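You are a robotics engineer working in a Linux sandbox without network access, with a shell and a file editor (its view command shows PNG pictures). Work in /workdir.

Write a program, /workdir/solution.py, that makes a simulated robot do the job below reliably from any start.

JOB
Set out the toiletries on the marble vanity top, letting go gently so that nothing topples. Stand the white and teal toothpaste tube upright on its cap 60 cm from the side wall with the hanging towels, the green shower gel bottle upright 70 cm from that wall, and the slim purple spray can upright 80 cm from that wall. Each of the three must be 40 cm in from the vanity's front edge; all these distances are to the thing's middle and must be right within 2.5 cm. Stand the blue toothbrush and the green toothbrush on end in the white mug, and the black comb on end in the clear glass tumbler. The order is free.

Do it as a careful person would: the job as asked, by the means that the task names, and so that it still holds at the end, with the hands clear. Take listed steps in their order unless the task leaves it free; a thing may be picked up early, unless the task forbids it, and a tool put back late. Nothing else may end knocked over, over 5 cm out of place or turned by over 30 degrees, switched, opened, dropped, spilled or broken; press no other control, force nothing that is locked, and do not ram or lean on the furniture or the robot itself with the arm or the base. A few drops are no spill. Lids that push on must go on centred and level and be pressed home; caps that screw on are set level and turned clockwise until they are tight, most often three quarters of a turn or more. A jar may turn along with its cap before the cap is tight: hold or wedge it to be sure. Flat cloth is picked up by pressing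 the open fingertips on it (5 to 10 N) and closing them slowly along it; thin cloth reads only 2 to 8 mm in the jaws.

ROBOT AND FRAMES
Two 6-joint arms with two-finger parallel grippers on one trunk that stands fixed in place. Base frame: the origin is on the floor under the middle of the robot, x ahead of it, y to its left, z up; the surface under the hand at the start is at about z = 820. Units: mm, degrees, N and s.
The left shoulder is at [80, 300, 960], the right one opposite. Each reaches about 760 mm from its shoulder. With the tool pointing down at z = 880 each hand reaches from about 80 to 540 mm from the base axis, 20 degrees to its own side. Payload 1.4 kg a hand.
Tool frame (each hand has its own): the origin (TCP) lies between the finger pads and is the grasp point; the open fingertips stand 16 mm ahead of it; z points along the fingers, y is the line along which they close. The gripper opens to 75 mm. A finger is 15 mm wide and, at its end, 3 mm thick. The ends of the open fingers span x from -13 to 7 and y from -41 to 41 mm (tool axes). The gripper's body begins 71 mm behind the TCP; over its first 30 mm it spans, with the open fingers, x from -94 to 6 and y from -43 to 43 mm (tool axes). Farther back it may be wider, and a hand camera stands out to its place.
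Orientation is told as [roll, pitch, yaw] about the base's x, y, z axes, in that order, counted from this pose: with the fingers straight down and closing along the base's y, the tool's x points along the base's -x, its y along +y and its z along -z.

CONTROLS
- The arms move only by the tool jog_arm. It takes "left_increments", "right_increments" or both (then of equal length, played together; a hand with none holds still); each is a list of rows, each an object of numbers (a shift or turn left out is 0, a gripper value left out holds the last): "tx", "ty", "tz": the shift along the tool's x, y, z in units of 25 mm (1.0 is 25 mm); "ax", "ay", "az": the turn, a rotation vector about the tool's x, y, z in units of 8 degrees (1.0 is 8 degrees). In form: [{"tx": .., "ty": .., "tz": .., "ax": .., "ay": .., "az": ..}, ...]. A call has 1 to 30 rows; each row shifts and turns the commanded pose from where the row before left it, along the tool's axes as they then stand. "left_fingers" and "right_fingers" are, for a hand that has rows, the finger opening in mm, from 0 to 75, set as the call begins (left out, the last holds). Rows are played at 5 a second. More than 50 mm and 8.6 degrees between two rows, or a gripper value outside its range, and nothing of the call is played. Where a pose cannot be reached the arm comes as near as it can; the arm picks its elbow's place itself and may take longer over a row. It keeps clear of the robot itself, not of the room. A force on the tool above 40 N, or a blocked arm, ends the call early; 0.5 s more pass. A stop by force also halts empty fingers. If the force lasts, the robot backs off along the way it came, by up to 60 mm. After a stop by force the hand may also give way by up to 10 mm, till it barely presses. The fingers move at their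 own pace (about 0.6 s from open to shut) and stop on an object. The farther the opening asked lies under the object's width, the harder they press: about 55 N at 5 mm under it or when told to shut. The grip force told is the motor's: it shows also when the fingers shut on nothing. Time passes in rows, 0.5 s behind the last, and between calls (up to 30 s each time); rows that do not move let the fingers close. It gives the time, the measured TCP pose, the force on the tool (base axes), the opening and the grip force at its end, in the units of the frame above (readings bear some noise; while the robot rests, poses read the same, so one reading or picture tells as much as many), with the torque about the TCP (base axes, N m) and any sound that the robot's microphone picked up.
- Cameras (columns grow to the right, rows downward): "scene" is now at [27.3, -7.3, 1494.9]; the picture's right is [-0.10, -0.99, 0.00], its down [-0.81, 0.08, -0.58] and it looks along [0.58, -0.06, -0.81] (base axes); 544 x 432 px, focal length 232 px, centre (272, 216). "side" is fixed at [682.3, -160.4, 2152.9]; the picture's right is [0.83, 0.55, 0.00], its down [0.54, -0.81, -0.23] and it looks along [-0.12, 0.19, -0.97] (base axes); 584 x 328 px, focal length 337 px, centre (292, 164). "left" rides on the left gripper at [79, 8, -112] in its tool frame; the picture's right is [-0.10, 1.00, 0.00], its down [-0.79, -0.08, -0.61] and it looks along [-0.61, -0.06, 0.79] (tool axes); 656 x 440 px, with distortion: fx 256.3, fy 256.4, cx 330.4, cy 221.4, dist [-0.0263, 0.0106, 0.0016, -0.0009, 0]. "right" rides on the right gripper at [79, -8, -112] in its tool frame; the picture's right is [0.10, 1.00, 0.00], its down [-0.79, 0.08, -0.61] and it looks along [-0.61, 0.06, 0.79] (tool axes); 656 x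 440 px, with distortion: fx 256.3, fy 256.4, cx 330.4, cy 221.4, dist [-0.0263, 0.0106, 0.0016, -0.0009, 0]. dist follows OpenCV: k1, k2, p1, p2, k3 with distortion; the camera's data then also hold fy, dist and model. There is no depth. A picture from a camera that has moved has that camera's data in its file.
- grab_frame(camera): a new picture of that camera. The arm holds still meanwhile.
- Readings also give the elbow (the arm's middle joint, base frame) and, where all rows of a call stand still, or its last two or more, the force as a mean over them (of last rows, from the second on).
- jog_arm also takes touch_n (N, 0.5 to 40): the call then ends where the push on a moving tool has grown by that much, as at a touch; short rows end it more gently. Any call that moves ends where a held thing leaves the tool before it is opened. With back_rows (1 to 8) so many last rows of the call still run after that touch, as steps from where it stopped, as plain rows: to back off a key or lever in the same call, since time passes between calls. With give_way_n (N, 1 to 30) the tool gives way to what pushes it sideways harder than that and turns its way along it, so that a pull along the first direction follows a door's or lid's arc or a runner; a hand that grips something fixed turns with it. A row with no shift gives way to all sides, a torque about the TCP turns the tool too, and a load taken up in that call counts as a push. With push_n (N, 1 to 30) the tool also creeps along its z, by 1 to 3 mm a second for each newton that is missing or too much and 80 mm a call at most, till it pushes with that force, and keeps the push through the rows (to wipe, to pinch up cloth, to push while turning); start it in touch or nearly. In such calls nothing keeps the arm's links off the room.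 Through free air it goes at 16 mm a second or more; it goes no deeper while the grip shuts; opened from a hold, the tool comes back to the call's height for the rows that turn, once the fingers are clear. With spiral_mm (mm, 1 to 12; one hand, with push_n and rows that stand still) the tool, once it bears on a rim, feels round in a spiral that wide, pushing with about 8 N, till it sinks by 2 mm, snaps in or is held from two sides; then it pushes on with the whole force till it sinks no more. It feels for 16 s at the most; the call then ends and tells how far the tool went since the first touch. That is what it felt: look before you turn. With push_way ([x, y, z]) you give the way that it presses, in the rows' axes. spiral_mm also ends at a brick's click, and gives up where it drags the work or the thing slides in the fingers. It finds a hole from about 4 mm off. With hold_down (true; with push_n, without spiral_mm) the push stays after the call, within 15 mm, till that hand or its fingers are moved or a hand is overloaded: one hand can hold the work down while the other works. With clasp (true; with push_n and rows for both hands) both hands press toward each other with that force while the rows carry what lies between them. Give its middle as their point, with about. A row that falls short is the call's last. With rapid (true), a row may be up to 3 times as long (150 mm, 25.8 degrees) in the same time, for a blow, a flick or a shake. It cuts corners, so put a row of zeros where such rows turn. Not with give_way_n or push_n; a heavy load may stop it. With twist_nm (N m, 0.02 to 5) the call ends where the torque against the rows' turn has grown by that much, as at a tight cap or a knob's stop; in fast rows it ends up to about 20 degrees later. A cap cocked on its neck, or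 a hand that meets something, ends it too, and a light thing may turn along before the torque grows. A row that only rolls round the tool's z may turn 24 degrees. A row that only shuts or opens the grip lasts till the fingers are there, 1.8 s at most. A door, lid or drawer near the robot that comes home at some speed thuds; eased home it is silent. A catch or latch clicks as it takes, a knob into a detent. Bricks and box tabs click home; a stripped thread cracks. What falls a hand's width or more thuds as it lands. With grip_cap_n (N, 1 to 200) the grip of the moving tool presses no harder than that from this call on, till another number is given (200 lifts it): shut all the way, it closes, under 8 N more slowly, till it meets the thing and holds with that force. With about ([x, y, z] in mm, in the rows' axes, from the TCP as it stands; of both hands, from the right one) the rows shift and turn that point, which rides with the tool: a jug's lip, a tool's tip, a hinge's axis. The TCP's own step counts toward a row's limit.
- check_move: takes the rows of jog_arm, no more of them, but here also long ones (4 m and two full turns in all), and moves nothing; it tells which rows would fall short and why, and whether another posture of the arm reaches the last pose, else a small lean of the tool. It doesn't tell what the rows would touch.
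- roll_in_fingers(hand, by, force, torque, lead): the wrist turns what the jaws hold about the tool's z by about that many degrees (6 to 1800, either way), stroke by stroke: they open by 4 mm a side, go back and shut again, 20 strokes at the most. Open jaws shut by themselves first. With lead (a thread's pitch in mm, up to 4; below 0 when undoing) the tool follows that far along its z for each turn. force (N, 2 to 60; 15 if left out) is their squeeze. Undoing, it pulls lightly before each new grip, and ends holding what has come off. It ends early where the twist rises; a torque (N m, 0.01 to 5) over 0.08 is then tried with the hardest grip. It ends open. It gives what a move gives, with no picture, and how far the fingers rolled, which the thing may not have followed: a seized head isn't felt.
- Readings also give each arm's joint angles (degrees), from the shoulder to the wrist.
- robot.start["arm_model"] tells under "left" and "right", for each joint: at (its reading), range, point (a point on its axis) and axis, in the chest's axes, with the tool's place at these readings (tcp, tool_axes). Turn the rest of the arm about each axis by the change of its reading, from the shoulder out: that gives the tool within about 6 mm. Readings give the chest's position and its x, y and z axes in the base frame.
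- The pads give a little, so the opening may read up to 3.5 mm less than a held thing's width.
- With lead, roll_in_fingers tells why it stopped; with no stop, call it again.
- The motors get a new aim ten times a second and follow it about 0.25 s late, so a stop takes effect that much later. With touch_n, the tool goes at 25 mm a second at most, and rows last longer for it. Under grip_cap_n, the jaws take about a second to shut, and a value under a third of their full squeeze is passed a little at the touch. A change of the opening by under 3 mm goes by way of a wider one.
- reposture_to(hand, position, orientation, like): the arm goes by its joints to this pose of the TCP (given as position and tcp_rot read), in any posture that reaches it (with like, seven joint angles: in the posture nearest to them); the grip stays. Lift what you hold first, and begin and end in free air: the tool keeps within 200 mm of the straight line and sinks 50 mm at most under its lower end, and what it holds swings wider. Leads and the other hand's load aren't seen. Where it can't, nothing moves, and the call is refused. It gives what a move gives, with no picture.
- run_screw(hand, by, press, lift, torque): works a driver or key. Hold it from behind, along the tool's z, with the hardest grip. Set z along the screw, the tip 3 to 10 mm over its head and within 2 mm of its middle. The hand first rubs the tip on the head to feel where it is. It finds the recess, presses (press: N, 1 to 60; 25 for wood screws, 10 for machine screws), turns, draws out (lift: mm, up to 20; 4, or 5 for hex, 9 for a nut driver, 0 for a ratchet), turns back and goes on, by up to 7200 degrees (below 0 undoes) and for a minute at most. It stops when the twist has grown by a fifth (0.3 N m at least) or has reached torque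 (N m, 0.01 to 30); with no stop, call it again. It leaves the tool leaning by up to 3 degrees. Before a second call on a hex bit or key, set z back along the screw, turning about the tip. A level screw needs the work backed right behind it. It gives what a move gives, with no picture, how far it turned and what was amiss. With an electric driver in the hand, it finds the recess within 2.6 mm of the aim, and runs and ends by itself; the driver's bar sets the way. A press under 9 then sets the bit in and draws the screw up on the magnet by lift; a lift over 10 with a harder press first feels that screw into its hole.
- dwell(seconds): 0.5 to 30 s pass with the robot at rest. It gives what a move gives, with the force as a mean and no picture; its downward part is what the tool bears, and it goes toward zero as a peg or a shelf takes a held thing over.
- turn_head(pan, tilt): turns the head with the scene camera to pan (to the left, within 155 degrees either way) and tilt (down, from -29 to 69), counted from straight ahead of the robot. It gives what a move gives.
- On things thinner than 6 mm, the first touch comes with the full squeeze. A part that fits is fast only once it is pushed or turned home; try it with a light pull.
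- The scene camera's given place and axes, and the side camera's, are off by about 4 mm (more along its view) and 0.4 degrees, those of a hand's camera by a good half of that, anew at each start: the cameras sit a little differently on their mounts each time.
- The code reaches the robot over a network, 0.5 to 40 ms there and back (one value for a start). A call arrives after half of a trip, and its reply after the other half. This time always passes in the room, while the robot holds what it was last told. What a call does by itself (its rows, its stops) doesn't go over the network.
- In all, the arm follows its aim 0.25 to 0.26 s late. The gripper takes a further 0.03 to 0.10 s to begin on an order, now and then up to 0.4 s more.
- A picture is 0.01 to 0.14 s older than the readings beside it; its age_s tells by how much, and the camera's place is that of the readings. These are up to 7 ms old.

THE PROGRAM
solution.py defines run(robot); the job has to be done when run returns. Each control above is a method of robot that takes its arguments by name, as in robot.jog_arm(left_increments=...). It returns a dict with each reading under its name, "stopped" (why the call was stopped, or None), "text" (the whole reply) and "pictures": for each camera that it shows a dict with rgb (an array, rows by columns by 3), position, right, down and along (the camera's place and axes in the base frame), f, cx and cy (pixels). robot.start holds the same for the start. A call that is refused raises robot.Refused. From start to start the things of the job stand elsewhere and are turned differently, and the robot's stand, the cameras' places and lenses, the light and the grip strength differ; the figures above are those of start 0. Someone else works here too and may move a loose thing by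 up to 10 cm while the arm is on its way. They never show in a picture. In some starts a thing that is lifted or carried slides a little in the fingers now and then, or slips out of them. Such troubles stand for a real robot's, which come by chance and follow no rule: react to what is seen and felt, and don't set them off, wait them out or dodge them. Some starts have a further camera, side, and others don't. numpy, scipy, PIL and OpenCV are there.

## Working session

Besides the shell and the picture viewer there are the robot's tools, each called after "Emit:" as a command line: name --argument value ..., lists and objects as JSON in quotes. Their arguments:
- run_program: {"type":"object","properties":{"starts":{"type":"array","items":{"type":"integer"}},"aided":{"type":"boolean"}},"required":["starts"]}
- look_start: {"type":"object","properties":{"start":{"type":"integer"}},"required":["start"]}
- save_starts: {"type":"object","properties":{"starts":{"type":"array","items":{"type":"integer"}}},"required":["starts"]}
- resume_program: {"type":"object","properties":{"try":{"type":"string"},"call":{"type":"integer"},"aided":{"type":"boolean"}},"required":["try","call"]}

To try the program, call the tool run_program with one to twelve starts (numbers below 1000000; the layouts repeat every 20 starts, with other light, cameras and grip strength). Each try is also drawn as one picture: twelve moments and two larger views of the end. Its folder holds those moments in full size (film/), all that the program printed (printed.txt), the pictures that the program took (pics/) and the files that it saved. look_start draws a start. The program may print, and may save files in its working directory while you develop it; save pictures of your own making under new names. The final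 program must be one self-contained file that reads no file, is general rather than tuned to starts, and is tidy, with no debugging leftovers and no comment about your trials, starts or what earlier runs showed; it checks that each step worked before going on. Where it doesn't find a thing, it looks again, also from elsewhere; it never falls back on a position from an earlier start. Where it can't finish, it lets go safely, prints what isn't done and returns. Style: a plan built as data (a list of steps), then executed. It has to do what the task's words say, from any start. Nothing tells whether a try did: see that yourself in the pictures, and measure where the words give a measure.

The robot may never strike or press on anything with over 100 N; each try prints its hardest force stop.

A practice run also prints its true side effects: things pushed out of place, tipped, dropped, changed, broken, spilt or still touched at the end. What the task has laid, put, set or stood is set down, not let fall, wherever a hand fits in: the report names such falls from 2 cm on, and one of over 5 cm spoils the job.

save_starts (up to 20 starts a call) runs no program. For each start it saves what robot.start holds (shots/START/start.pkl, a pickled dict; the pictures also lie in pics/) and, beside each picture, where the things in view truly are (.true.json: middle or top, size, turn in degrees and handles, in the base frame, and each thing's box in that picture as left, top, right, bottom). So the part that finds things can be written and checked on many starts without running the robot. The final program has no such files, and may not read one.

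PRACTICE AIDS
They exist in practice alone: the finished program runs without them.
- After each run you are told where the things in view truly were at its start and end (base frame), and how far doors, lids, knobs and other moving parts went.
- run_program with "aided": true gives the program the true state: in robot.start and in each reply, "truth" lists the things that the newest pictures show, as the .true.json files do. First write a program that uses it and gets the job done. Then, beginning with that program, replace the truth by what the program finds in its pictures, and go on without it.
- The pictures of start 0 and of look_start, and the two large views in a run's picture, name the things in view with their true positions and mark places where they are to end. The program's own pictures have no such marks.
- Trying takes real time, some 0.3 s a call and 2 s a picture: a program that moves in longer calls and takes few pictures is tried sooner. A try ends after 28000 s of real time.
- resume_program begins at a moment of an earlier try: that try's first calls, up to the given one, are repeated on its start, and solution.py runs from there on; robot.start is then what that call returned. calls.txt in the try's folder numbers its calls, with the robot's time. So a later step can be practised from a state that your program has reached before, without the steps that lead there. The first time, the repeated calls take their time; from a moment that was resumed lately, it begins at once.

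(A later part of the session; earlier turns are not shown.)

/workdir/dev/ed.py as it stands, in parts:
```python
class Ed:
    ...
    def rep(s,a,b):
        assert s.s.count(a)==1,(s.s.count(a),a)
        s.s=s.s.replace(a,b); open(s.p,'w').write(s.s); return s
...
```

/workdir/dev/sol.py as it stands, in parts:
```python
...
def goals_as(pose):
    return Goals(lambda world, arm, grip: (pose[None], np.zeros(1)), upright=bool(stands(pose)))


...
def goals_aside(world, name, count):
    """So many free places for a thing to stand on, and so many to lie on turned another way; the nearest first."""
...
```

```bash
cd /workdir/dev; python - <<'E'
from ed import Ed
e=Ed('h_')
e.rep('''        """Frees the hand: what it still holds is set down where there is room, at best where it came from."""''',
'''        """Frees the hand: what it still holds is set down where there is room, at best upright and where it came from."""''')
e.rep('''            for goals in [goals_as(move.start), *goals_aside(self.world, name, 12)]:
''','''            places = [goals_as(move.start), *goals_aside(self.world, name, 12)]
            for goals in sorted(places, key=lambda place: not place.upright):
''')
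E
cat ed.py; grep -n -A12 "def recover" ../src/h_work.py; cat ../src/b_arm.py
```

```text
class Ed:
    def __init__(s,name):
        import glob
        s.p=glob.glob(f'/workdir/src/{name}*.py')[0]; s.s=open(s.p).read()
    def rep(s,a,b):
        assert s.s.count(a)==1,(s.s.count(a),a)
        s.s=s.s.replace(a,b); open(s.p,'w').write(s.s); return s
    def between(s,a,b,new):
        i=s.s.index(a); j=s.s.index(b,i) if b else len(s.s)
        s.s=s.s[:i]+new+s.s[j:]; open(s.p,'w').write(s.s); return s
319:    def recover(self, move):
320-        """Frees the hand: what it still holds is set down where there is room, at best upright and where it came from."""
321-        arm, name = move.arm, move.thing
322-        if self.grip is not None:
323-            self.world = self.world.with_thing(name, move.start)
324-            places = [goals_as(move.start), *goals_aside(self.world, name, 12)]
325-            for goals in sorted(places, key=lambda place: not place.upright):
326-                if self.grip is not None and self.holds(arm, name):
327-                    with suppress(Trouble):
328-                        self.put(move, goals)
329-        if self.grip is not None:
330-            if self.holds(arm, name):
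331-                arm.lower(moved(arm.pose, (TOP - arm.pose[2, 3]) * UP), 0)
# ---------------------------------------------------------------- the arms

UPPER_ARM, FOREARM, WRIST, ELBOW_BEND = 264.0, 252.24, 74.0, 13.76
TCP_FROM_WRIST = np.array([44.0, 0.0, 166.3])
JOINT_RANGE = np.array([[-140, 140], [-86, 116], [24, 173], [-86, 86], [-86, 86], [-115, 115]])
SAG = 0.08              # degrees that a joint yields to each N m of the arm's weight
MOST_LEAD = 90.0        # of the aim over the hand: enough to lift the heaviest thing
MOST_LAG = 18.0         # of an empty hand behind its aim
MOST_PRESS = 28.0       # of the aim under the hand: more than the joints' friction asks for
FINGERTIP = 16.0
FULLY_OPEN = 75.0


def block(xs, ys, zs):
    return np.stack(grid(xs, ys, zs), -1)


def filled(corners, spacing=14.0):
    """Points spread over the convex body with these corners."""
    shares = np.linspace(0, 1, 7)[:, None, None, None]
    points = (corners[:, None] * shares + corners[None] * (1 - shares)).reshape(-1, 3)
    first = np.unique(np.round(points / spacing), axis=0, return_index=True)[1]
    return np.vstack([corners, points[first]])


FINGER = np.vstack([block((-7, 4), (0, 3), (FINGERTIP,)), block((-93, 8), (0, 34), (-54, -70))])
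PALM = block((-94, 8), (-48, 48), (-58, -105))
LENS = block((74, 103), (-22, 22), (-110, -138))
FINGER_POINTS = filled(FINGER, 22)
HAND_POINTS = np.vstack([filled(PALM, 40), filled(LENS, 30), block((10, 30, 50), (-8, 8), (-126,))])


def span_at(bend):
    """From shoulder to wrist, at an angle of the elbow."""
    return (UPPER_ARM + FOREARM) * np.cos(np.radians(np.maximum(bend - ELBOW_BEND, 0)) / 2)


def both_fingers(points, opening):
    one = points + (0, opening / 2, 0)
    return one, one * (1, -1, 1)


def eased(start, end, pace):
    """The poses of a straight move, one for each row, that begins and ends gently."""
    count = int(max(distance(start, end) / pace, np.linalg.norm(turn_between(start, end)) / min(pace / 3, 7.5)))
    count += 3 if count else 1
    speed = np.minimum(np.minimum(np.arange(1, count + 1), np.arange(count, 0, -1)), 3)
    return blend(start, end, np.cumsum(speed) / speed.sum())


def in_steps(start, end):
    """The poses of a straight move, as few as the limits of a row allow."""
    count = int(max(distance(start, end) / 48, np.linalg.norm(turn_between(start, end)) / 8.3)) + 1
    return blend(start, end, np.arange(1, count + 1) / count)


class Arm:
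    """One arm. Its methods take and give true poses: the readings, less the joints' errors."""

    def __init__(self, robot, side):
        self.robot, self.side = robot, side
        self.sign = 1 if side == "left" else -1
        self.base = np.array([60.0, 300.0 * self.sign, 960.0])
        self.offsets, self.sag, self.drift = np.zeros(6), SAG, np.zeros(3)
        self.mount_error = np.eye(4)
        self.reading, self.loaded = robot.start, False
        self.aim = self.read_pose()
        self.mount = inverse(self.aim) @ camera_pose(robot.start["pictures"][side])
        self.rest = shift(235, 345 * self.sign, 1070) @ pointing(12 * self.sign, 58)
        self.tucked_in = shift(270, 210 * self.sign, 1050) @ pointing(-25 * self.sign, 74)

    def chain(self, joints):
        """The tool's pose, and the places of shoulder, elbow and wrist, at these joint angles."""
        q = np.moveaxis(joints, -1, 0)
        shoulder = shift(*self.base) @ turn("z", q[0]) @ shift(20)
        elbow = shoulder @ turn("y", q[1]) @ shift(z=UPPER_ARM)
        wrist = elbow @ turn("y", q[2] - ELBOW_BEND) @ shift(z=FOREARM)
        tool = (wrist @ turn("y", q[3] + ELBOW_BEND - 90) @ shift(WRIST) @ pointing(q[4], 0) @ turn("z", q[5])
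                @ shift(*TCP_FROM_WRIST))
        return tool, np.stack([place_of(shoulder), place_of(elbow), place_of(wrist)], -2)

    def joints_for(self, tool):
        """Joint angles for tool poses, with the elbow up."""
        hub = place_of(tool) - tool[..., :3, :3] @ TCP_FROM_WRIST - self.base
        swing = bearing(hub)
        local = turn("z", -swing) @ tool
        pitch = np.arctan2(-local[..., 2, 2], local[..., 0, 2])
        yaw = np.degrees(np.arcsin(np.clip(local[..., 1, 2], -1, 1)))
        out = np.hypot(hub[..., 0], hub[..., 1]) - 20 - WRIST * np.cos(pitch)
        up = hub[..., 2] + WRIST * np.sin(pitch)
        span = np.hypot(out, up) + 1e-6
        at_elbow = np.arccos(np.clip((UPPER_ARM**2 + FOREARM**2 - span**2) / (2 * UPPER_ARM * FOREARM), -1, 1))
        at_shoulder = np.arccos(np.clip((UPPER_ARM**2 + span**2 - FOREARM**2) / (2 * UPPER_ARM * span), -1, 1))
        lift = 90 - np.degrees(np.arctan2(up, out) + at_shoulder)
        bend = 180 - np.degrees(at_elbow) + ELBOW_BEND
        unrolled = np.swapaxes(turn("y", np.degrees(pitch)) @ pointing(yaw, 0), -1, -2) @ local
        return np.stack([swing, lift, bend, wrapped(np.degrees(pitch) + 90 - lift - bend), yaw,
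                         bearing(unrolled[..., 0])], -1)

    def joint_errors(self, joints):
        """True less read joint angles: fixed offsets, and sag under the arm's own weight."""
        q = np.radians(np.moveaxis(joints, -1, 0))
        at_wrist = np.sin(q[1] + q[2] + q[3]) * (0.7 + 0.8 * np.cos(q[4]))
        at_elbow = at_wrist + 3.7 * np.sin(q[1] + q[2] - np.radians(ELBOW_BEND))
        at_shoulder = at_elbow + 6.7 * np.sin(q[1])
        none = np.zeros_like(at_wrist)
        return self.offsets + self.sag * np.stack([none, at_shoulder, at_elbow, none, none, none], -1)

    def set_errors(self, offsets, sag):
        """The offsets turn the hand; in the middle of its reach they leave the fingertips where they are read."""
        middle = shift(400, self.base[1], 885) @ DOWN
        self.offsets, self.sag = offsets, sag
        self.drift = place_of(middle) - place_of(self.chain(self.joints_for(middle) + offsets)[0])

    def true_from_read(self, tool):
        joints = self.joints_for(tool)
        return moved(self.chain(joints + self.joint_errors(joints))[0], self.drift)

    def read_from_true(self, tool):
        joints = self.joints_for(moved(tool, -self.drift))
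        return self.chain(joints - self.joint_errors(joints))[0]

    def leeway(self, tool):
        """Degrees left to the nearest end of a joint's range, or mm to the arm's full stretch; below 0 if out of reach."""
        joints = self.joints_for(moved(tool, -self.drift))
        read = joints - self.joint_errors(joints)
        spare = np.minimum(read - JOINT_RANGE[:, 0], JOINT_RANGE[:, 1] - read)
        spare[..., 2] = np.minimum(JOINT_RANGE[2, 1] - read[..., 2], span_at(JOINT_RANGE[2, 0] + 3) - span_at(read[..., 2]))
        return np.where(joints[..., 2] > ELBOW_BEND + 1, spare.min(-1), -10)

    def sees(self, tool, point):
        """Whether the hand's camera takes in a point, with the tool at a pose."""
        right, down, along = np.moveaxis(carry(inverse(tool @ self.mount), point[None])[..., 0, :], -1, 0)
        return (np.abs(right) < 1.15 * along) & (np.abs(down) < 0.8 * along)

    def swing_to(self, point):
        return bearing(point - self.base)

    def read_pose(self):
        roll, pitch, yaw = self.reading[self.side + "_tcp_rot"]
        place = self.reading[self.side + "_position"]
        return shift(*place) @ turn("z", yaw) @ turn("y", pitch) @ turn("x", roll) @ DOWN

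    @property
    def pose(self):
        return self.true_from_read(self.read_pose())

    @property
    def opening(self):
        return self.reading[self.side + "_finger_gap"]

    def within_reach(self, aims):
        """The aims, with those that lie past a joint's range drawn back to its end."""
        joints = self.joints_for(aims)
        drawn_in = joints + np.outer(np.maximum(JOINT_RANGE[2, 0] - joints[:, 2], 0), (0, -0.49, 1, -0.51, 0, 0))
        allowed = np.clip(drawn_in, *JOINT_RANGE.T)
        return np.where((allowed != joints).any(-1)[:, None, None], self.chain(allowed)[0], aims)

    def play(self, aims, **options):
        """Sends the motors' aim through these poses, five a second. Gives False where a load has stalled the arm on the way."""
        aims = self.within_reach(np.array(aims))
        aims = np.concatenate([in_steps(a, b) for a, b in zip([self.aim, *aims], aims)])
        for first in range(0, len(aims), 30):
            part = aims[first:first + 30]
            before = np.concatenate([[self.aim], part[:-1]])
            steps = np.hstack([place_of(inverse(before) @ part) / 25, turn_between(before, part) / 8])
            rows = [dict(zip(("tx", "ty", "tz", "ax", "ay", "az"), map(float, step))) for step in steps]
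            try:
                self.reading = self.robot.jog_arm(**{self.side + "_increments": rows}, **options)
            except self.robot.Refused as refusal:
                raise Trouble(f"the {self.side} arm refused to move: {refusal}") from refusal
            self.aim = part[-1]
            halt = self.reading["stopped"] or next((text for key, text in self.reading.items() if "out of reach" in key), None)
            if halt:
                self.aim = self.read_pose()
                if self.loaded and "blocked" in halt:
                    return False
                raise Trouble(f"the {self.side} arm halted: {halt}")
        return True

    def follow(self, path):
        """Moves along straight ways through the poses. Under load the aim keeps its lead on the sagging joints."""
        start = self.read_pose() if self.loaded else self.aim
        lead = self.joints_for(self.aim) - self.joints_for(start)
        poses, here = [], self.true_from_read(start)
        for there in path:
            poses.extend(eased(here, there, 24 if self.loaded else 36))
            here = there
        arrived = self.play(self.chain(self.joints_for(self.read_from_true(np.array(poses))) + lead)[0])
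        if not self.loaded and distance(self.aim, self.read_pose()) > MOST_LAG:    # after a halt the aim is not known for sure
            self.aim = self.read_pose()
        return arrived

    def aim_for(self, target, gain=1.0):
        """The aim, moved on by what the hand still lacks to be at a pose."""
        wanted, read = self.read_from_true(target), self.read_pose()
        return moved(self.aim @ twist(gain * turn_between(read, wanted)), gain * (place_of(wanted) - place_of(read)))

    def settle(self, target, within=2.0, pace=12):
        """Goes straight to a pose near by, pushing the aim past it until the soft joints have got there."""
        for attempt in range(5):
            if distance(self.pose, target) < within and np.linalg.norm(turn_between(self.pose, target)) < within / 2:
                return
            aim = self.aim_for(target)
            if attempt and distance(aim, self.read_pose()) > MOST_LEAD:
                break
            self.play(eased(self.aim, aim, pace))
        if distance(self.pose, target) > within + 10:
            raise Trouble(f"the {self.side} hand stays {distance(self.pose, target):.0f} mm short of its aim")

    def creep(self, target, rise):
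        """Takes the aim one short step up or down, steering the hand onto the vertical through a pose."""
        self.play([moved(self.aim_for(moved(target, (self.pose[2, 3] - target[2, 3]) * UP), 0.4), rise * UP)])

    def lift(self, height, heavy):
        """Rises in short steps, as the joints yield a long way before they take up a load, and may stall on the way.

        A heavy thing is raised by the shoulder alone, so that the friction of the other joints helps to bear it.
        """
        start = self.pose
        for _ in range(int((height + 3 * MOST_LEAD) / 11)):
            if heavy:
                self.play([self.chain(self.joints_for(self.aim) - (0, 1.1, 0, 0, 0, 0))[0]])
            else:
                self.creep(start, 11)
            if self.pose[2, 3] > start[2, 3] + height - 6:
                return
        raise Trouble(f"the {self.side} hand does not rise")

    def lower(self, target, beyond):
        """Sinks to a pose and up to so far beyond it, till the hand no longer follows; tells whether it met something."""
        heights = [self.pose[2, 3]]
        while heights[-1] > target[2, 3] - beyond:
            above = heights[-1] - target[2, 3]
            self.creep(target, -7 if above > 25 else -4)
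            heights.append(self.pose[2, 3])
            patience = 8 if heights[0] - heights[-1] < 3 else 5 if above > -2 else 3    # joints stick for a while
            stuck = len(heights) > patience and heights[-1 - patience] - heights[-1] < 2.2
            if stuck or self.read_pose()[2, 3] - self.aim[2, 3] > MOST_PRESS:
                return True
        return False

    def relax(self, press=0.0):
        """Takes the aim back to where the hand is, or to so many mm below, so that it leans on nothing."""
        self.play(blend(self.aim, moved(self.read_pose(), -press * UP), (0.5, 1)))

    def set_fingers(self, opening, force=200, rows=2):
        self.loaded = False
        self.play([self.aim] * rows, grip_cap_n=force, **{self.side + "_fingers": float(min(opening, FULLY_OPEN))})

    def grasp(self, force, sinking=0.0):
        """Shuts the fingers; slanted fingers stay on the top only if the hand sinks meanwhile."""
        aims = blend(self.aim, moved(self.aim, -sinking * UP), np.minimum(np.arange(1, 8) / 2, 1))
        self.play(aims, grip_cap_n=force, **{self.side + "_fingers": 0.0})
        self.loaded = True

    def links(self, tool):
        """The arm with its tool at a pose, as capsules: (one end, other end, radius)."""
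        shoulder, elbow, wrist = self.chain(self.joints_for(tool))[1]
        hub, palm, tip, lens = carry(tool, np.array([-TCP_FROM_WRIST, (-44, 0, -65), (0, 0, 0), (88, 0, -124)]))
        return [(shoulder, elbow, 55), (elbow, wrist, 45), (wrist, hub, 60), (hub, palm, 40), (palm, palm, 85),
                (palm, tip, 50), (hub, lens, 25)]
```

```bash
cd /workdir; cat src/c_view.py src/d_calib.py src/e_world.py src/f_z_eyes.py
```

```text
# ---------------------------------------------------------------- pictures

def camera_pose(picture):
    pose = shift(*picture["position"])
    pose[:3, :3] = Rotation.from_matrix(np.column_stack([picture[k] for k in ("right", "down", "along")])).as_matrix()
    return pose


def ramp(values, none, full):
    return np.clip((values - none) / (full - none), 0, 1)


def widened(image, slack):
    """Spreads an image's peaks by slack pixels, fading toward the rim."""
    if not slack:
        return image
    return cv2.GaussianBlur(cv2.dilate(image, np.ones((slack // 2 * 2 + 1,) * 2)), (0, 0), slack / 2)


class View:
    """A picture, freed of distortion, with the camera's pose and the pixels that the robot hides."""

    def __init__(self, picture, arm=None):
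        self.arm = arm
        self.focal = np.array([picture["f"], picture.get("fy", picture["f"])])
        self.centre = np.array([picture["cx"], picture["cy"]]) - 0.5
        self.rgb = np.asarray(picture["rgb"], np.uint8)
        if "dist" in picture:
            lens = np.array([[self.focal[0], 0, self.centre[0]], [0, self.focal[1], self.centre[1]], [0, 0, 1]])
            maps = cv2.initUndistortRectifyMap(lens, np.array(picture["dist"], float), None, lens,
                                               self.rgb.shape[1::-1], cv2.CV_32FC1)
            self.rgb = cv2.remap(self.rgb, *maps, cv2.INTER_CUBIC, borderMode=cv2.BORDER_REPLICATE)
        self.read_pose = camera_pose(picture)
        self.pose = self.read_pose
        self.free = np.zeros(self.rgb.shape[:2], np.float32)
        self.free[3:-3, 3:-3] = 1
        self.maps = {}

    def project(self, points):
        """Pixels and depths of points in the base frame."""
        local = (points - place_of(self.pose)) @ self.pose[:3, :3]
        depth = local[..., 2]
        pixels = local[..., :2] / np.maximum(depth, 1e-3)[..., None] * self.focal + self.centre
        return np.clip(pixels, -3e4, 3e4), depth

    def projector(self, poses):
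        """A function that gives pixels and depths of points x, y, z in each pose's frame, with a row for each pose."""
        lens = np.array([[self.focal[0], 0, self.centre[0]], [0, self.focal[1], self.centre[1]], [0, 0, 1]])
        matrix = np.moveaxis(np.float32(lens @ inverse(self.pose)[:3] @ poses), 0, -1)[..., None].copy()

        def project(x, y, z):
            u, v, depth = (row[0] * x + row[1] * y + (row[2] * z + row[3]) for row in matrix)
            scale = 1 / np.maximum(depth, 10)
            return np.stack([u * scale, v * scale], -1), depth
        return project

    def rays(self, pixels):
        """Directions of pixels, in the camera's axes."""
        flat = (pixels - self.centre) / self.focal
        return np.concatenate([flat, np.ones_like(flat[..., :1])], -1)

    def at_height(self, pixels, height):
        """Where the pixels' rays meet a level plane."""
        rays = self.rays(pixels) @ self.pose[:3, :3].T
        return place_of(self.pose) + rays * ((height - self.pose[2, 3]) / np.minimum(rays[..., 2], -1e-3))[..., None]

    @staticmethod
    def sample(image, pixels, blending=cv2.INTER_LINEAR):
        flat = np.asarray(pixels, np.float32).reshape(-1, 2)
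        padded = np.concatenate([flat, np.zeros((-len(flat) % 1024, 2), np.float32)]).reshape(-1, 1024, 2)
        values = cv2.remap(image, padded, None, blending)
        return values.reshape((-1,) + image.shape[2:])[:len(flat)].reshape(pixels.shape[:-1] + image.shape[2:])

    def blank(self, mask, corners, margin):
        """Clears the outline of a convex body in a mask."""
        pixels, depth = self.project(corners)
        if (depth > 15).sum() > 2:
            outline = cv2.convexHull(pixels[depth > 15].round().astype(np.int32))
            cv2.fillConvexPoly(mask, outline, 0)
            cv2.polylines(mask, [outline], True, 0, 2 * margin + 1)

    def hide_robot(self, arms):
        ball = np.vstack([np.eye(3) * 1.1, np.eye(3) * -1.1, block(*[(-0.62, 0.62)] * 3)])
        for arm in arms:
            if arm is self.arm:
                tool = self.pose @ inverse(arm.mount)
                for part in (*both_fingers(FINGER, arm.opening), PALM):
                    self.blank(self.free, carry(tool, part), 5)
            else:
                for a, b, radius in arm.links(arm.pose):
                    self.blank(self.free, np.vstack([a + radius * ball, b + radius * ball]), 2)

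    def straight_edges(self):
        """Long straight edges: the normals of their planes of sight (camera axes) and their lengths."""
        found = cv2.createLineSegmentDetector().detect(cv2.cvtColor(self.rgb, cv2.COLOR_RGB2GRAY))[0]
        ends = np.zeros((0, 2, 2)) if found is None else found.reshape(-1, 2, 2).astype(float)
        length = np.linalg.norm(ends[:, 0] - ends[:, 1], axis=1)
        keep = (length > 28) & (self.sample(self.free, ends.mean(1)) > 0.99)
        normals = np.cross(self.rays(ends[keep, 0]), self.rays(ends[keep, 1]))
        return normals / np.linalg.norm(normals, axis=1, keepdims=True), length[keep]

    def edges(self, slack):
        """For each of eight directions, how clear an edge lies across it within slack pixels: 128 to 255."""
        if ("edges", slack) not in self.maps:
            image = cv2.GaussianBlur(np.log(self.rgb + np.float32(25)), (0, 0), 0.7)
            dx, dy = (cv2.Sobel(image, -1, *order, scale=1 / 8) for order in ((1, 0), (0, 1)))
            xx, xy, yy = (cv2.GaussianBlur(product.mean(2), (0, 0), 0.7) for product in (dx * dx, dx * dy, dy * dy))
            grain = 2.5 * np.sqrt(np.median(xx + yy)) + 0.006
            layers = []
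            for angle in np.arange(8) * np.pi / 8:
                across = (xx - yy) * np.float32(np.cos(2 * angle)) + 2 * xy * np.float32(np.sin(2 * angle))
                across = np.sqrt(np.maximum(across - 0.55 * (xx + yy), 0) / 0.45)
                layer = across / (across + grain)
                layers.append(widened(layer, slack) - cv2.GaussianBlur(layer, (0, 0), 3 + 2 * slack))
            self.maps["edges", slack] = np.uint8(128.5 + 127 * np.array(layers))
        return self.maps["edges", slack]

    def edge_along(self, pixels, ahead, slack):
        """How clear an edge runs from each pixel toward the one ahead of it: 0 to 1."""
        edges, way = self.edges(slack), ahead - pixels
        layer = np.rint(np.arctan2(way[..., 0], -way[..., 1]) * np.float32(8 / np.pi)).astype(np.int8) & 7
        stacked = pixels.copy()
        stacked[..., 1] += layer * np.float32(edges.shape[1])
        return self.sample(edges.reshape(-1, edges.shape[2]), stacked) * np.float32(1 / 127) - np.float32(128 / 127)

    def speckle(self):
        """How finely mottled the picture is round each pixel, but for the marble's brown veins: 0 to 1."""
        if "speckle" not in self.maps:
            grey = cv2.GaussianBlur(np.log(self.rgb.mean(2, dtype=np.float32) + 25), (0, 0), 0.6)
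            least = np.sqrt(np.maximum(cv2.cornerMinEigenVal(grey, 5), 0))
            self.maps["speckle"] = least / (least + 3 * np.median(least) + 0.008) * (1 - widened(self.tint("tan"), 2))
        return self.maps["speckle"]

    def tint(self, colour):
        """How surely each pixel has a colour, judged against the room's greys: 0 to 1."""
        if colour not in self.maps:
            rgb = cv2.GaussianBlur(self.rgb.astype(np.float32), (0, 0), 0.6) + 1
            grey = rgb[rgb.mean(2) > np.percentile(rgb, 60)]
            rgb /= np.median(grey / grey.mean(1, keepdims=True), axis=0)
            hue, saturation, value = np.moveaxis(cv2.cvtColor(rgb, cv2.COLOR_RGB2HSV), -1, 0)
            if colour == "black":
                sure = ramp(value / np.percentile(value, 92), 0.6, 0.4) * ramp(saturation, 0.45, 0.3)
            else:
                sure = ramp(np.abs(wrapped(hue - HUES[colour])), 26, 14) * ramp(saturation * value / (value + 25), 0.1, 0.25)
            self.maps[colour] = sure.astype(np.float32)
        return self.maps[colour]
# ---------------------------------------------------------------- measuring the robot and the room

JOINT_SPREAD = np.array([0.6, 0.35, 0.45, 1.5, 2.0, 3.0])    # likely errors of the joints' readings
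MOUNT_SPREAD = 0.25                                           # likely error of a camera's mount


def square_up(views, poses_with, spread):
    """The errors that best align the views' straight edges with the room's three axes.

    poses_with gives the views' camera poses for a vector of errors; spread is each error's likely size.
    """
    edges = [view.straight_edges() for view in views]
    owner = np.concatenate([np.full(len(length), i) for i, (_, length) in enumerate(edges)])
    normals, length = (np.concatenate(part) for part in zip(*edges))

    def misfit(errors, slack):
        skew = np.einsum("nij,nj->ni", poses_with(errors)[owner, :3, :3], normals)
        skew = skew[np.arange(len(skew)), np.abs(skew).argmin(1)] / np.hypot(slack, 0.3 / length)
        return np.concatenate([np.sign(skew) * np.sqrt(np.log1p(skew**2) * np.minimum(length, 200) / 100), errors / spread])

    errors = np.zeros(len(spread))
    for slack in (0.04, 0.015, 0.005, 0.002):
        errors = least_squares(misfit, errors, args=(slack,), x_scale=spread, xtol=1e-4).x
    return errors


def calibrate_arm(arm, views):
    tools = np.array([view.read_pose for view in views]) @ inverse(arm.mount)

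    def poses_with(errors):
        arm.set_errors(errors[:6], SAG + errors[6])
        arm.mount_error = twist(errors[7:])
        return arm.true_from_read(tools) @ arm.mount @ arm.mount_error

    errors = square_up(views, poses_with, np.r_[JOINT_SPREAD, 0.02, [MOUNT_SPREAD] * 3])
    for view, pose in zip(views, poses_with(errors)):
        view.pose = pose


def calibrate_head(views):
    """The turn of the head camera on its mount."""
    read = np.array([view.read_pose for view in views])
    error = twist(square_up(views, lambda errors: read @ twist(errors), np.full(3, 2 * MOUNT_SPREAD)))
    for view in views:
        view.pose = view.read_pose @ error
    return error


def find_edge(views, axis, inward, between, along):
    """Where the bright top ends, across the given base axis; None where no view shows it.

    inward is the sign of the way from the edge onto the top. The edge is sought between two values,
    over the stretch along it.
    """
    across = np.arange(*between, 1.0)
    stations = np.linspace(*along, 40)
    points = np.full((len(across), len(stations), 3), TOP)
    points[..., axis], points[..., 1 - axis] = across[:, None], stations
    found = []
    for view in views:
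        pixels, depth = view.project(points)
        way = view.project(points + inward * np.eye(3)[axis])[0] - pixels
        edge = view.project(points + np.eye(3)[1 - axis])[0] - pixels
        normal = edge[..., ::-1] * (1, -1) / (np.linalg.norm(edge, axis=-1, keepdims=True) + 1e-9)
        scale = (normal * way).sum(-1)
        normal *= np.sign(scale)[..., None]
        grey = cv2.GaussianBlur(view.rgb.mean(2, dtype=np.float32), (0, 0), 0.7)
        inner, outer, top = (view.sample(grey, pixels + reach * normal) for reach in (1.2, -1.2, 4))
        seen = (view.sample(view.free, pixels) > 0.99) & (depth > 50)
        step = np.where(seen & (top > 0.7 * np.percentile(grey, 95)), np.clip((inner - outer) / (top + 1), -0.4, 0.4), 0)
        strength = step.sum(1) / np.maximum(seen.sum(1), 15)
        best = strength.argmax()
        if strength[best] > 0.06:
            peak = (strength > 0.8 * strength[best]) & (np.abs(across - across[best]) < 20)
            place = across[peak].mean()
            slope = abs(place - view.pose[axis, 3]) / (view.pose[2, 3] - TOP)
            error = np.hypot((9 if view.arm else 4) * np.hypot(1, slope), 1.0 / np.abs(scale[best, seen[best]]).mean())
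            found.append((place, error**-2))
    if not found:
        return None
    places, weights = np.transpose(found)
    agree = np.abs(places[:, None] - places) < 25
    chosen = agree[(agree @ np.sqrt(weights)).argmax()]
    return np.average(places[chosen], weights=weights[chosen])


# ---------------------------------------------------------------- room to move

FAR_ENOUGH = 30.0       # greater gaps are not told apart
FREELY = 100.0          # the allowance for what is meant to be touched


def gap_to_capsule(points, a, b, radius):
    way = np.asarray(b - a)[..., None, :]
    points = points - a[..., None, :]
    share = np.clip((points * way).sum(-1) / ((way * way).sum(-1) + 1e-9), 0, 1)
    return np.linalg.norm(points - share[..., None] * way, axis=-1) - radius


def gap_to_thing(points, name, pose):
    """Distance of points from a thing, whose section is taken as a box with rounded corners."""
    shape = SHAPES[name]
    x, y, z = np.moveaxis((points - place_of(pose)) @ pose[:3, :3], -1, 0)
    half_width, half_depth = shape.section(z)
    rounding = np.minimum(half_width, half_depth) * (0.6 if shape.boxy else 1)
    x, y = np.abs(x) - half_width + rounding, np.abs(y) - half_depth + rounding
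    side = np.hypot(np.maximum(x, 0), np.maximum(y, 0)) - rounding
    end = np.abs(z - shape.height / 2) - shape.height / 2
    return np.hypot(np.maximum(side, 0), np.maximum(end, 0)) + np.minimum(np.maximum(side, end), 0)


def surface_of(name, spacing=22.0):
    """Points round a thing's sides, in its own frame."""
    shape = SHAPES[name]
    height, around = grid(np.linspace(0, shape.height, int(shape.height / spacing) + 2), np.arange(8) * np.pi / 4)
    a, b = shape.section(height)
    return np.stack([a * np.cos(around), b * np.sin(around), height], -1)


@dataclass
class World:
    """What is known of the vanity, and where the things on it are."""
    front: float
    left_wall: float
    right_wall: float
    things: dict = field(default_factory=dict)

    @property
    def corners(self):
        """Of the top: the near right one and the far left one."""
        return np.array([self.front + 5, self.right_wall + 30]), np.array([self.front + 600, self.left_wall - 30])

    def with_thing(self, name, pose):
        """The world with a thing at a new pose; what stands in a cup goes with it."""
        along = {inner: moved(self.things[inner], place_of(pose) - place_of(self.things[name])) for inner in self.contents(name)}
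        return replace(self, things={**self.things, **along, name: pose})

    def without(self, *names):
        return replace(self, things={name: pose for name, pose in self.things.items() if name not in names})

    def cup_of(self, name):
        """The name of the cup in which a thing stands, or None."""
        pose = self.things.get(name)
        if pose is not None and not SHAPES[name].stands and stands(pose):
            for cup, at in self.things.items():
                if SHAPES[cup].floor and distance(pose, at) < SHAPES[cup].half[0] + 5:
                    return cup
        return None

    def contents(self, cup):
        return [name for name in self.things if cup and self.cup_of(name) == cup]

    def spot(self, step):
        return np.array([self.front + step.from_edge, self.left_wall - step.from_wall, TOP])

    def gaps(self, arm, tools, opening, held=None, meeting=None, others=()):
        """The gaps between the arm and what is round it: a row for each tool pose, a column for each obstacle.

        held gives points on what the hand holds, in the tool's frame. meeting names what the fingers and
        these points may touch, with the mm to add to their gaps from it. others are capsules to keep clear of.
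        """
        meeting = meeting or {}
        shoulder, elbow, wrist = np.moveaxis(arm.chain(arm.joints_for(tools))[1], -2, 0)
        tips = np.vstack([*both_fingers(FINGER_POINTS, opening), *([] if held is None else [held])])
        hand = carry(tools, np.vstack([tips, HAND_POINTS]))
        motors = carry(tools, np.array([(-44, 0, -130), -TCP_FROM_WRIST]))
        forearm = wrist[:, None] + np.linspace(0, 1, 5)[:, None] * (elbow - wrist)[:, None]
        points = np.concatenate([hand, motors, forearm], 1)
        radius = np.concatenate([np.zeros(hand.shape[1]), [32, 38, 45, 38, 38, 38, 55]])
        x, y, z = np.moveaxis(points, -1, 0).copy()
        at_tips, body = np.arange(len(radius)) < len(tips), hand[:, len(tips):]
        top = np.maximum(z - TOP, self.front - x) + at_tips * meeting.get("top", 0)
        walls_and_trunk = np.minimum.reduce([self.left_wall - y, y - self.right_wall, np.maximum(x - 150, z - 900)])
        columns = [(top - radius).min(1), (walls_and_trunk - radius).min(1), gap_to_capsule(body, shoulder, elbow, 40).min(1),
                   gap_to_capsule(body, arm.base - 80 * UP, arm.base, 50).min(1)]

        def keep_off(ends, thickness, gap_at, allowance=0):
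            low, high = np.min(ends, 0) - thickness, np.max(ends, 0) + thickness
            reach = radius + FAR_ENOUGH
            near = (z < high[2] + reach) & (x > low[0] - reach) & (x < high[0] + reach)
            near &= (y > low[1] - reach) & (y < high[1] + reach)
            rows, parts = near.nonzero()
            columns.append(np.full(len(tools), FAR_ENOUGH))
            np.minimum.at(columns[-1], rows, gap_at(points[near]) + allowance * at_tips[parts] - radius[parts])

        handle = {"handle": handle_of(self.things["mug"])} if "mug" in self.things else {}
        for name, pose in (self.things | handle).items():
            keep_off(carry(pose, np.outer((0, SHAPES[name].height), UP)), SHAPES[name].half.max(),
                     lambda near: gap_to_thing(near, name, pose), meeting.get(name, 0))
        for a, b, thickness in others:
            keep_off([a, b], thickness, lambda near: gap_to_capsule(near, a, b, thickness))
        return np.minimum(np.column_stack(columns), FAR_ENOUGH)

    def clearance(self, arm, tools, opening, **around):
        """For each tool pose, the least of its gaps; far below 0 if it is out of reach."""
        leeway = arm.leeway(tools)
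        result = np.minimum(leeway, 0) - 100
        if (leeway > 0).any():
            result[leeway > 0] = self.gaps(arm, tools[leeway > 0], opening, **around).min(1)
        return result


def find_path(world, arm, start, end, opening, upright, **around):
    """Poses that lead from start to end by straight, clear ways, or None. A load stays over the top if it can."""
    nodes = [start, end]
    for pose in (start, end):
        swing = arm.swing_to(place_of(pose))
        inward = -turn("z", swing)[:3, 0]
        for back, height, aside in itertools.product((0, 70, 150, 240), (0, 50, 130, 230), (0, -110, 110)):
            via = moved(pose, back * inward + height * UP + aside * np.cross(UP, inward))
            now = arm.swing_to(place_of(via))
            if not aside:
                nodes.append(via)
            if upright:
                nodes.append(shift(*place_of(via)) @ turn("z", now - bearing(pose[:3, 2])) @ moved(pose, -place_of(pose)))
            elif height > 50:
                nodes.extend(shift(*place_of(via)) @ pointing(now, pitch) for pitch in (20, 55))

    def gaps_at(tools):
        return np.column_stack([FAR_ENOUGH + 20 * np.minimum(arm.leeway(tools), 0), world.gaps(arm, tools, opening, **around)])

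    nodes = np.array(nodes)
    gaps = gaps_at(nodes)
    over_top = around["held"] is None or nodes[:, 0, 3] > world.front + 40
    for margin, allowed in ((22, over_top), (10, over_top), (6, True)):
        keep = (gaps.min(1) > margin) & allowed | (np.arange(len(nodes)) < 2)
        path = shortest_path(nodes[keep], gaps[keep], margin, gaps_at)
        if path is not None:
            return path
    return None


def shortest_path(nodes, gaps, margin, gaps_at):
    """A* from the first node to the second. A way keeps the margin, but from what is nearer than that to its ends."""
    cosine = (np.einsum("aij,bij->ab", nodes[:, :3, :3], nodes[:, :3, :3]) - 1) / 2
    length = distance(nodes[:, None], nodes[None]) + 1.5 * np.degrees(np.arccos(np.clip(cosine, -1, 1)))
    queue, paths = [(0.0, 0.0, 0, None)], {}
    for _ in range(2500):
        if not queue:
            break
        _, cost, node, parent = heapq.heappop(queue)
        if node in paths:
            continue
        if parent is not None:
            shares = np.linspace(0, 1, int(length[parent, node] / 18) + 3)[1:-1]
            widening = 0.15 * length[parent, node] * shares[:, None] - 3
            needed = np.minimum(margin, np.minimum(gaps[parent] + widening, gaps[node] + widening[::-1]))
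            if (gaps_at(blend(nodes[parent], nodes[node], shares)) < needed).any():
                continue
        paths[node] = [] if parent is None else paths[parent] + [nodes[node]]
        if node == 1:
            return paths[node]
        for other in set(range(len(nodes))) - set(paths):
            so_far = cost + length[node, other] + 40
            heapq.heappush(queue, (so_far + 1.3 * length[other, 1], so_far, other, node))
    return None
class Eyes:
    """Takes pictures and places them in the base frame."""

    def __init__(self, robot, arms):
        self.robot, self.arms = robot, arms
        self.head_error = np.eye(4)

    def picture(self, camera):
        """A picture, taken once everything has come to rest."""
        reading = self.robot.dwell(seconds=0.8)
        for arm in self.arms:
            arm.reading = reading
        return self.robot.grab_frame(camera=camera)["pictures"][camera]

    def from_hand(self, arm):
        view = View(self.picture(arm.side), arm)
        view.pose = arm.true_from_read(view.read_pose @ inverse(arm.mount)) @ arm.mount @ arm.mount_error
        view.hide_robot(self.arms)
        return view

    def from_head(self, pan, tilt):
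        self.robot.turn_head(pan=float(pan), tilt=float(tilt))
        view = View(self.picture("scene"))
        view.pose = view.read_pose @ self.head_error
        view.hide_robot(self.arms)
        return view

    def from_elsewhere(self, arm, place):
        """Views of a place at which an arm works: from the head, and from the other hand if that faces it."""
        facing = [other for other in self.arms if other is not arm and other.sees(other.pose, place)]
        return [self.from_head(bearing(place), 48), *map(self.from_hand, facing)]
```

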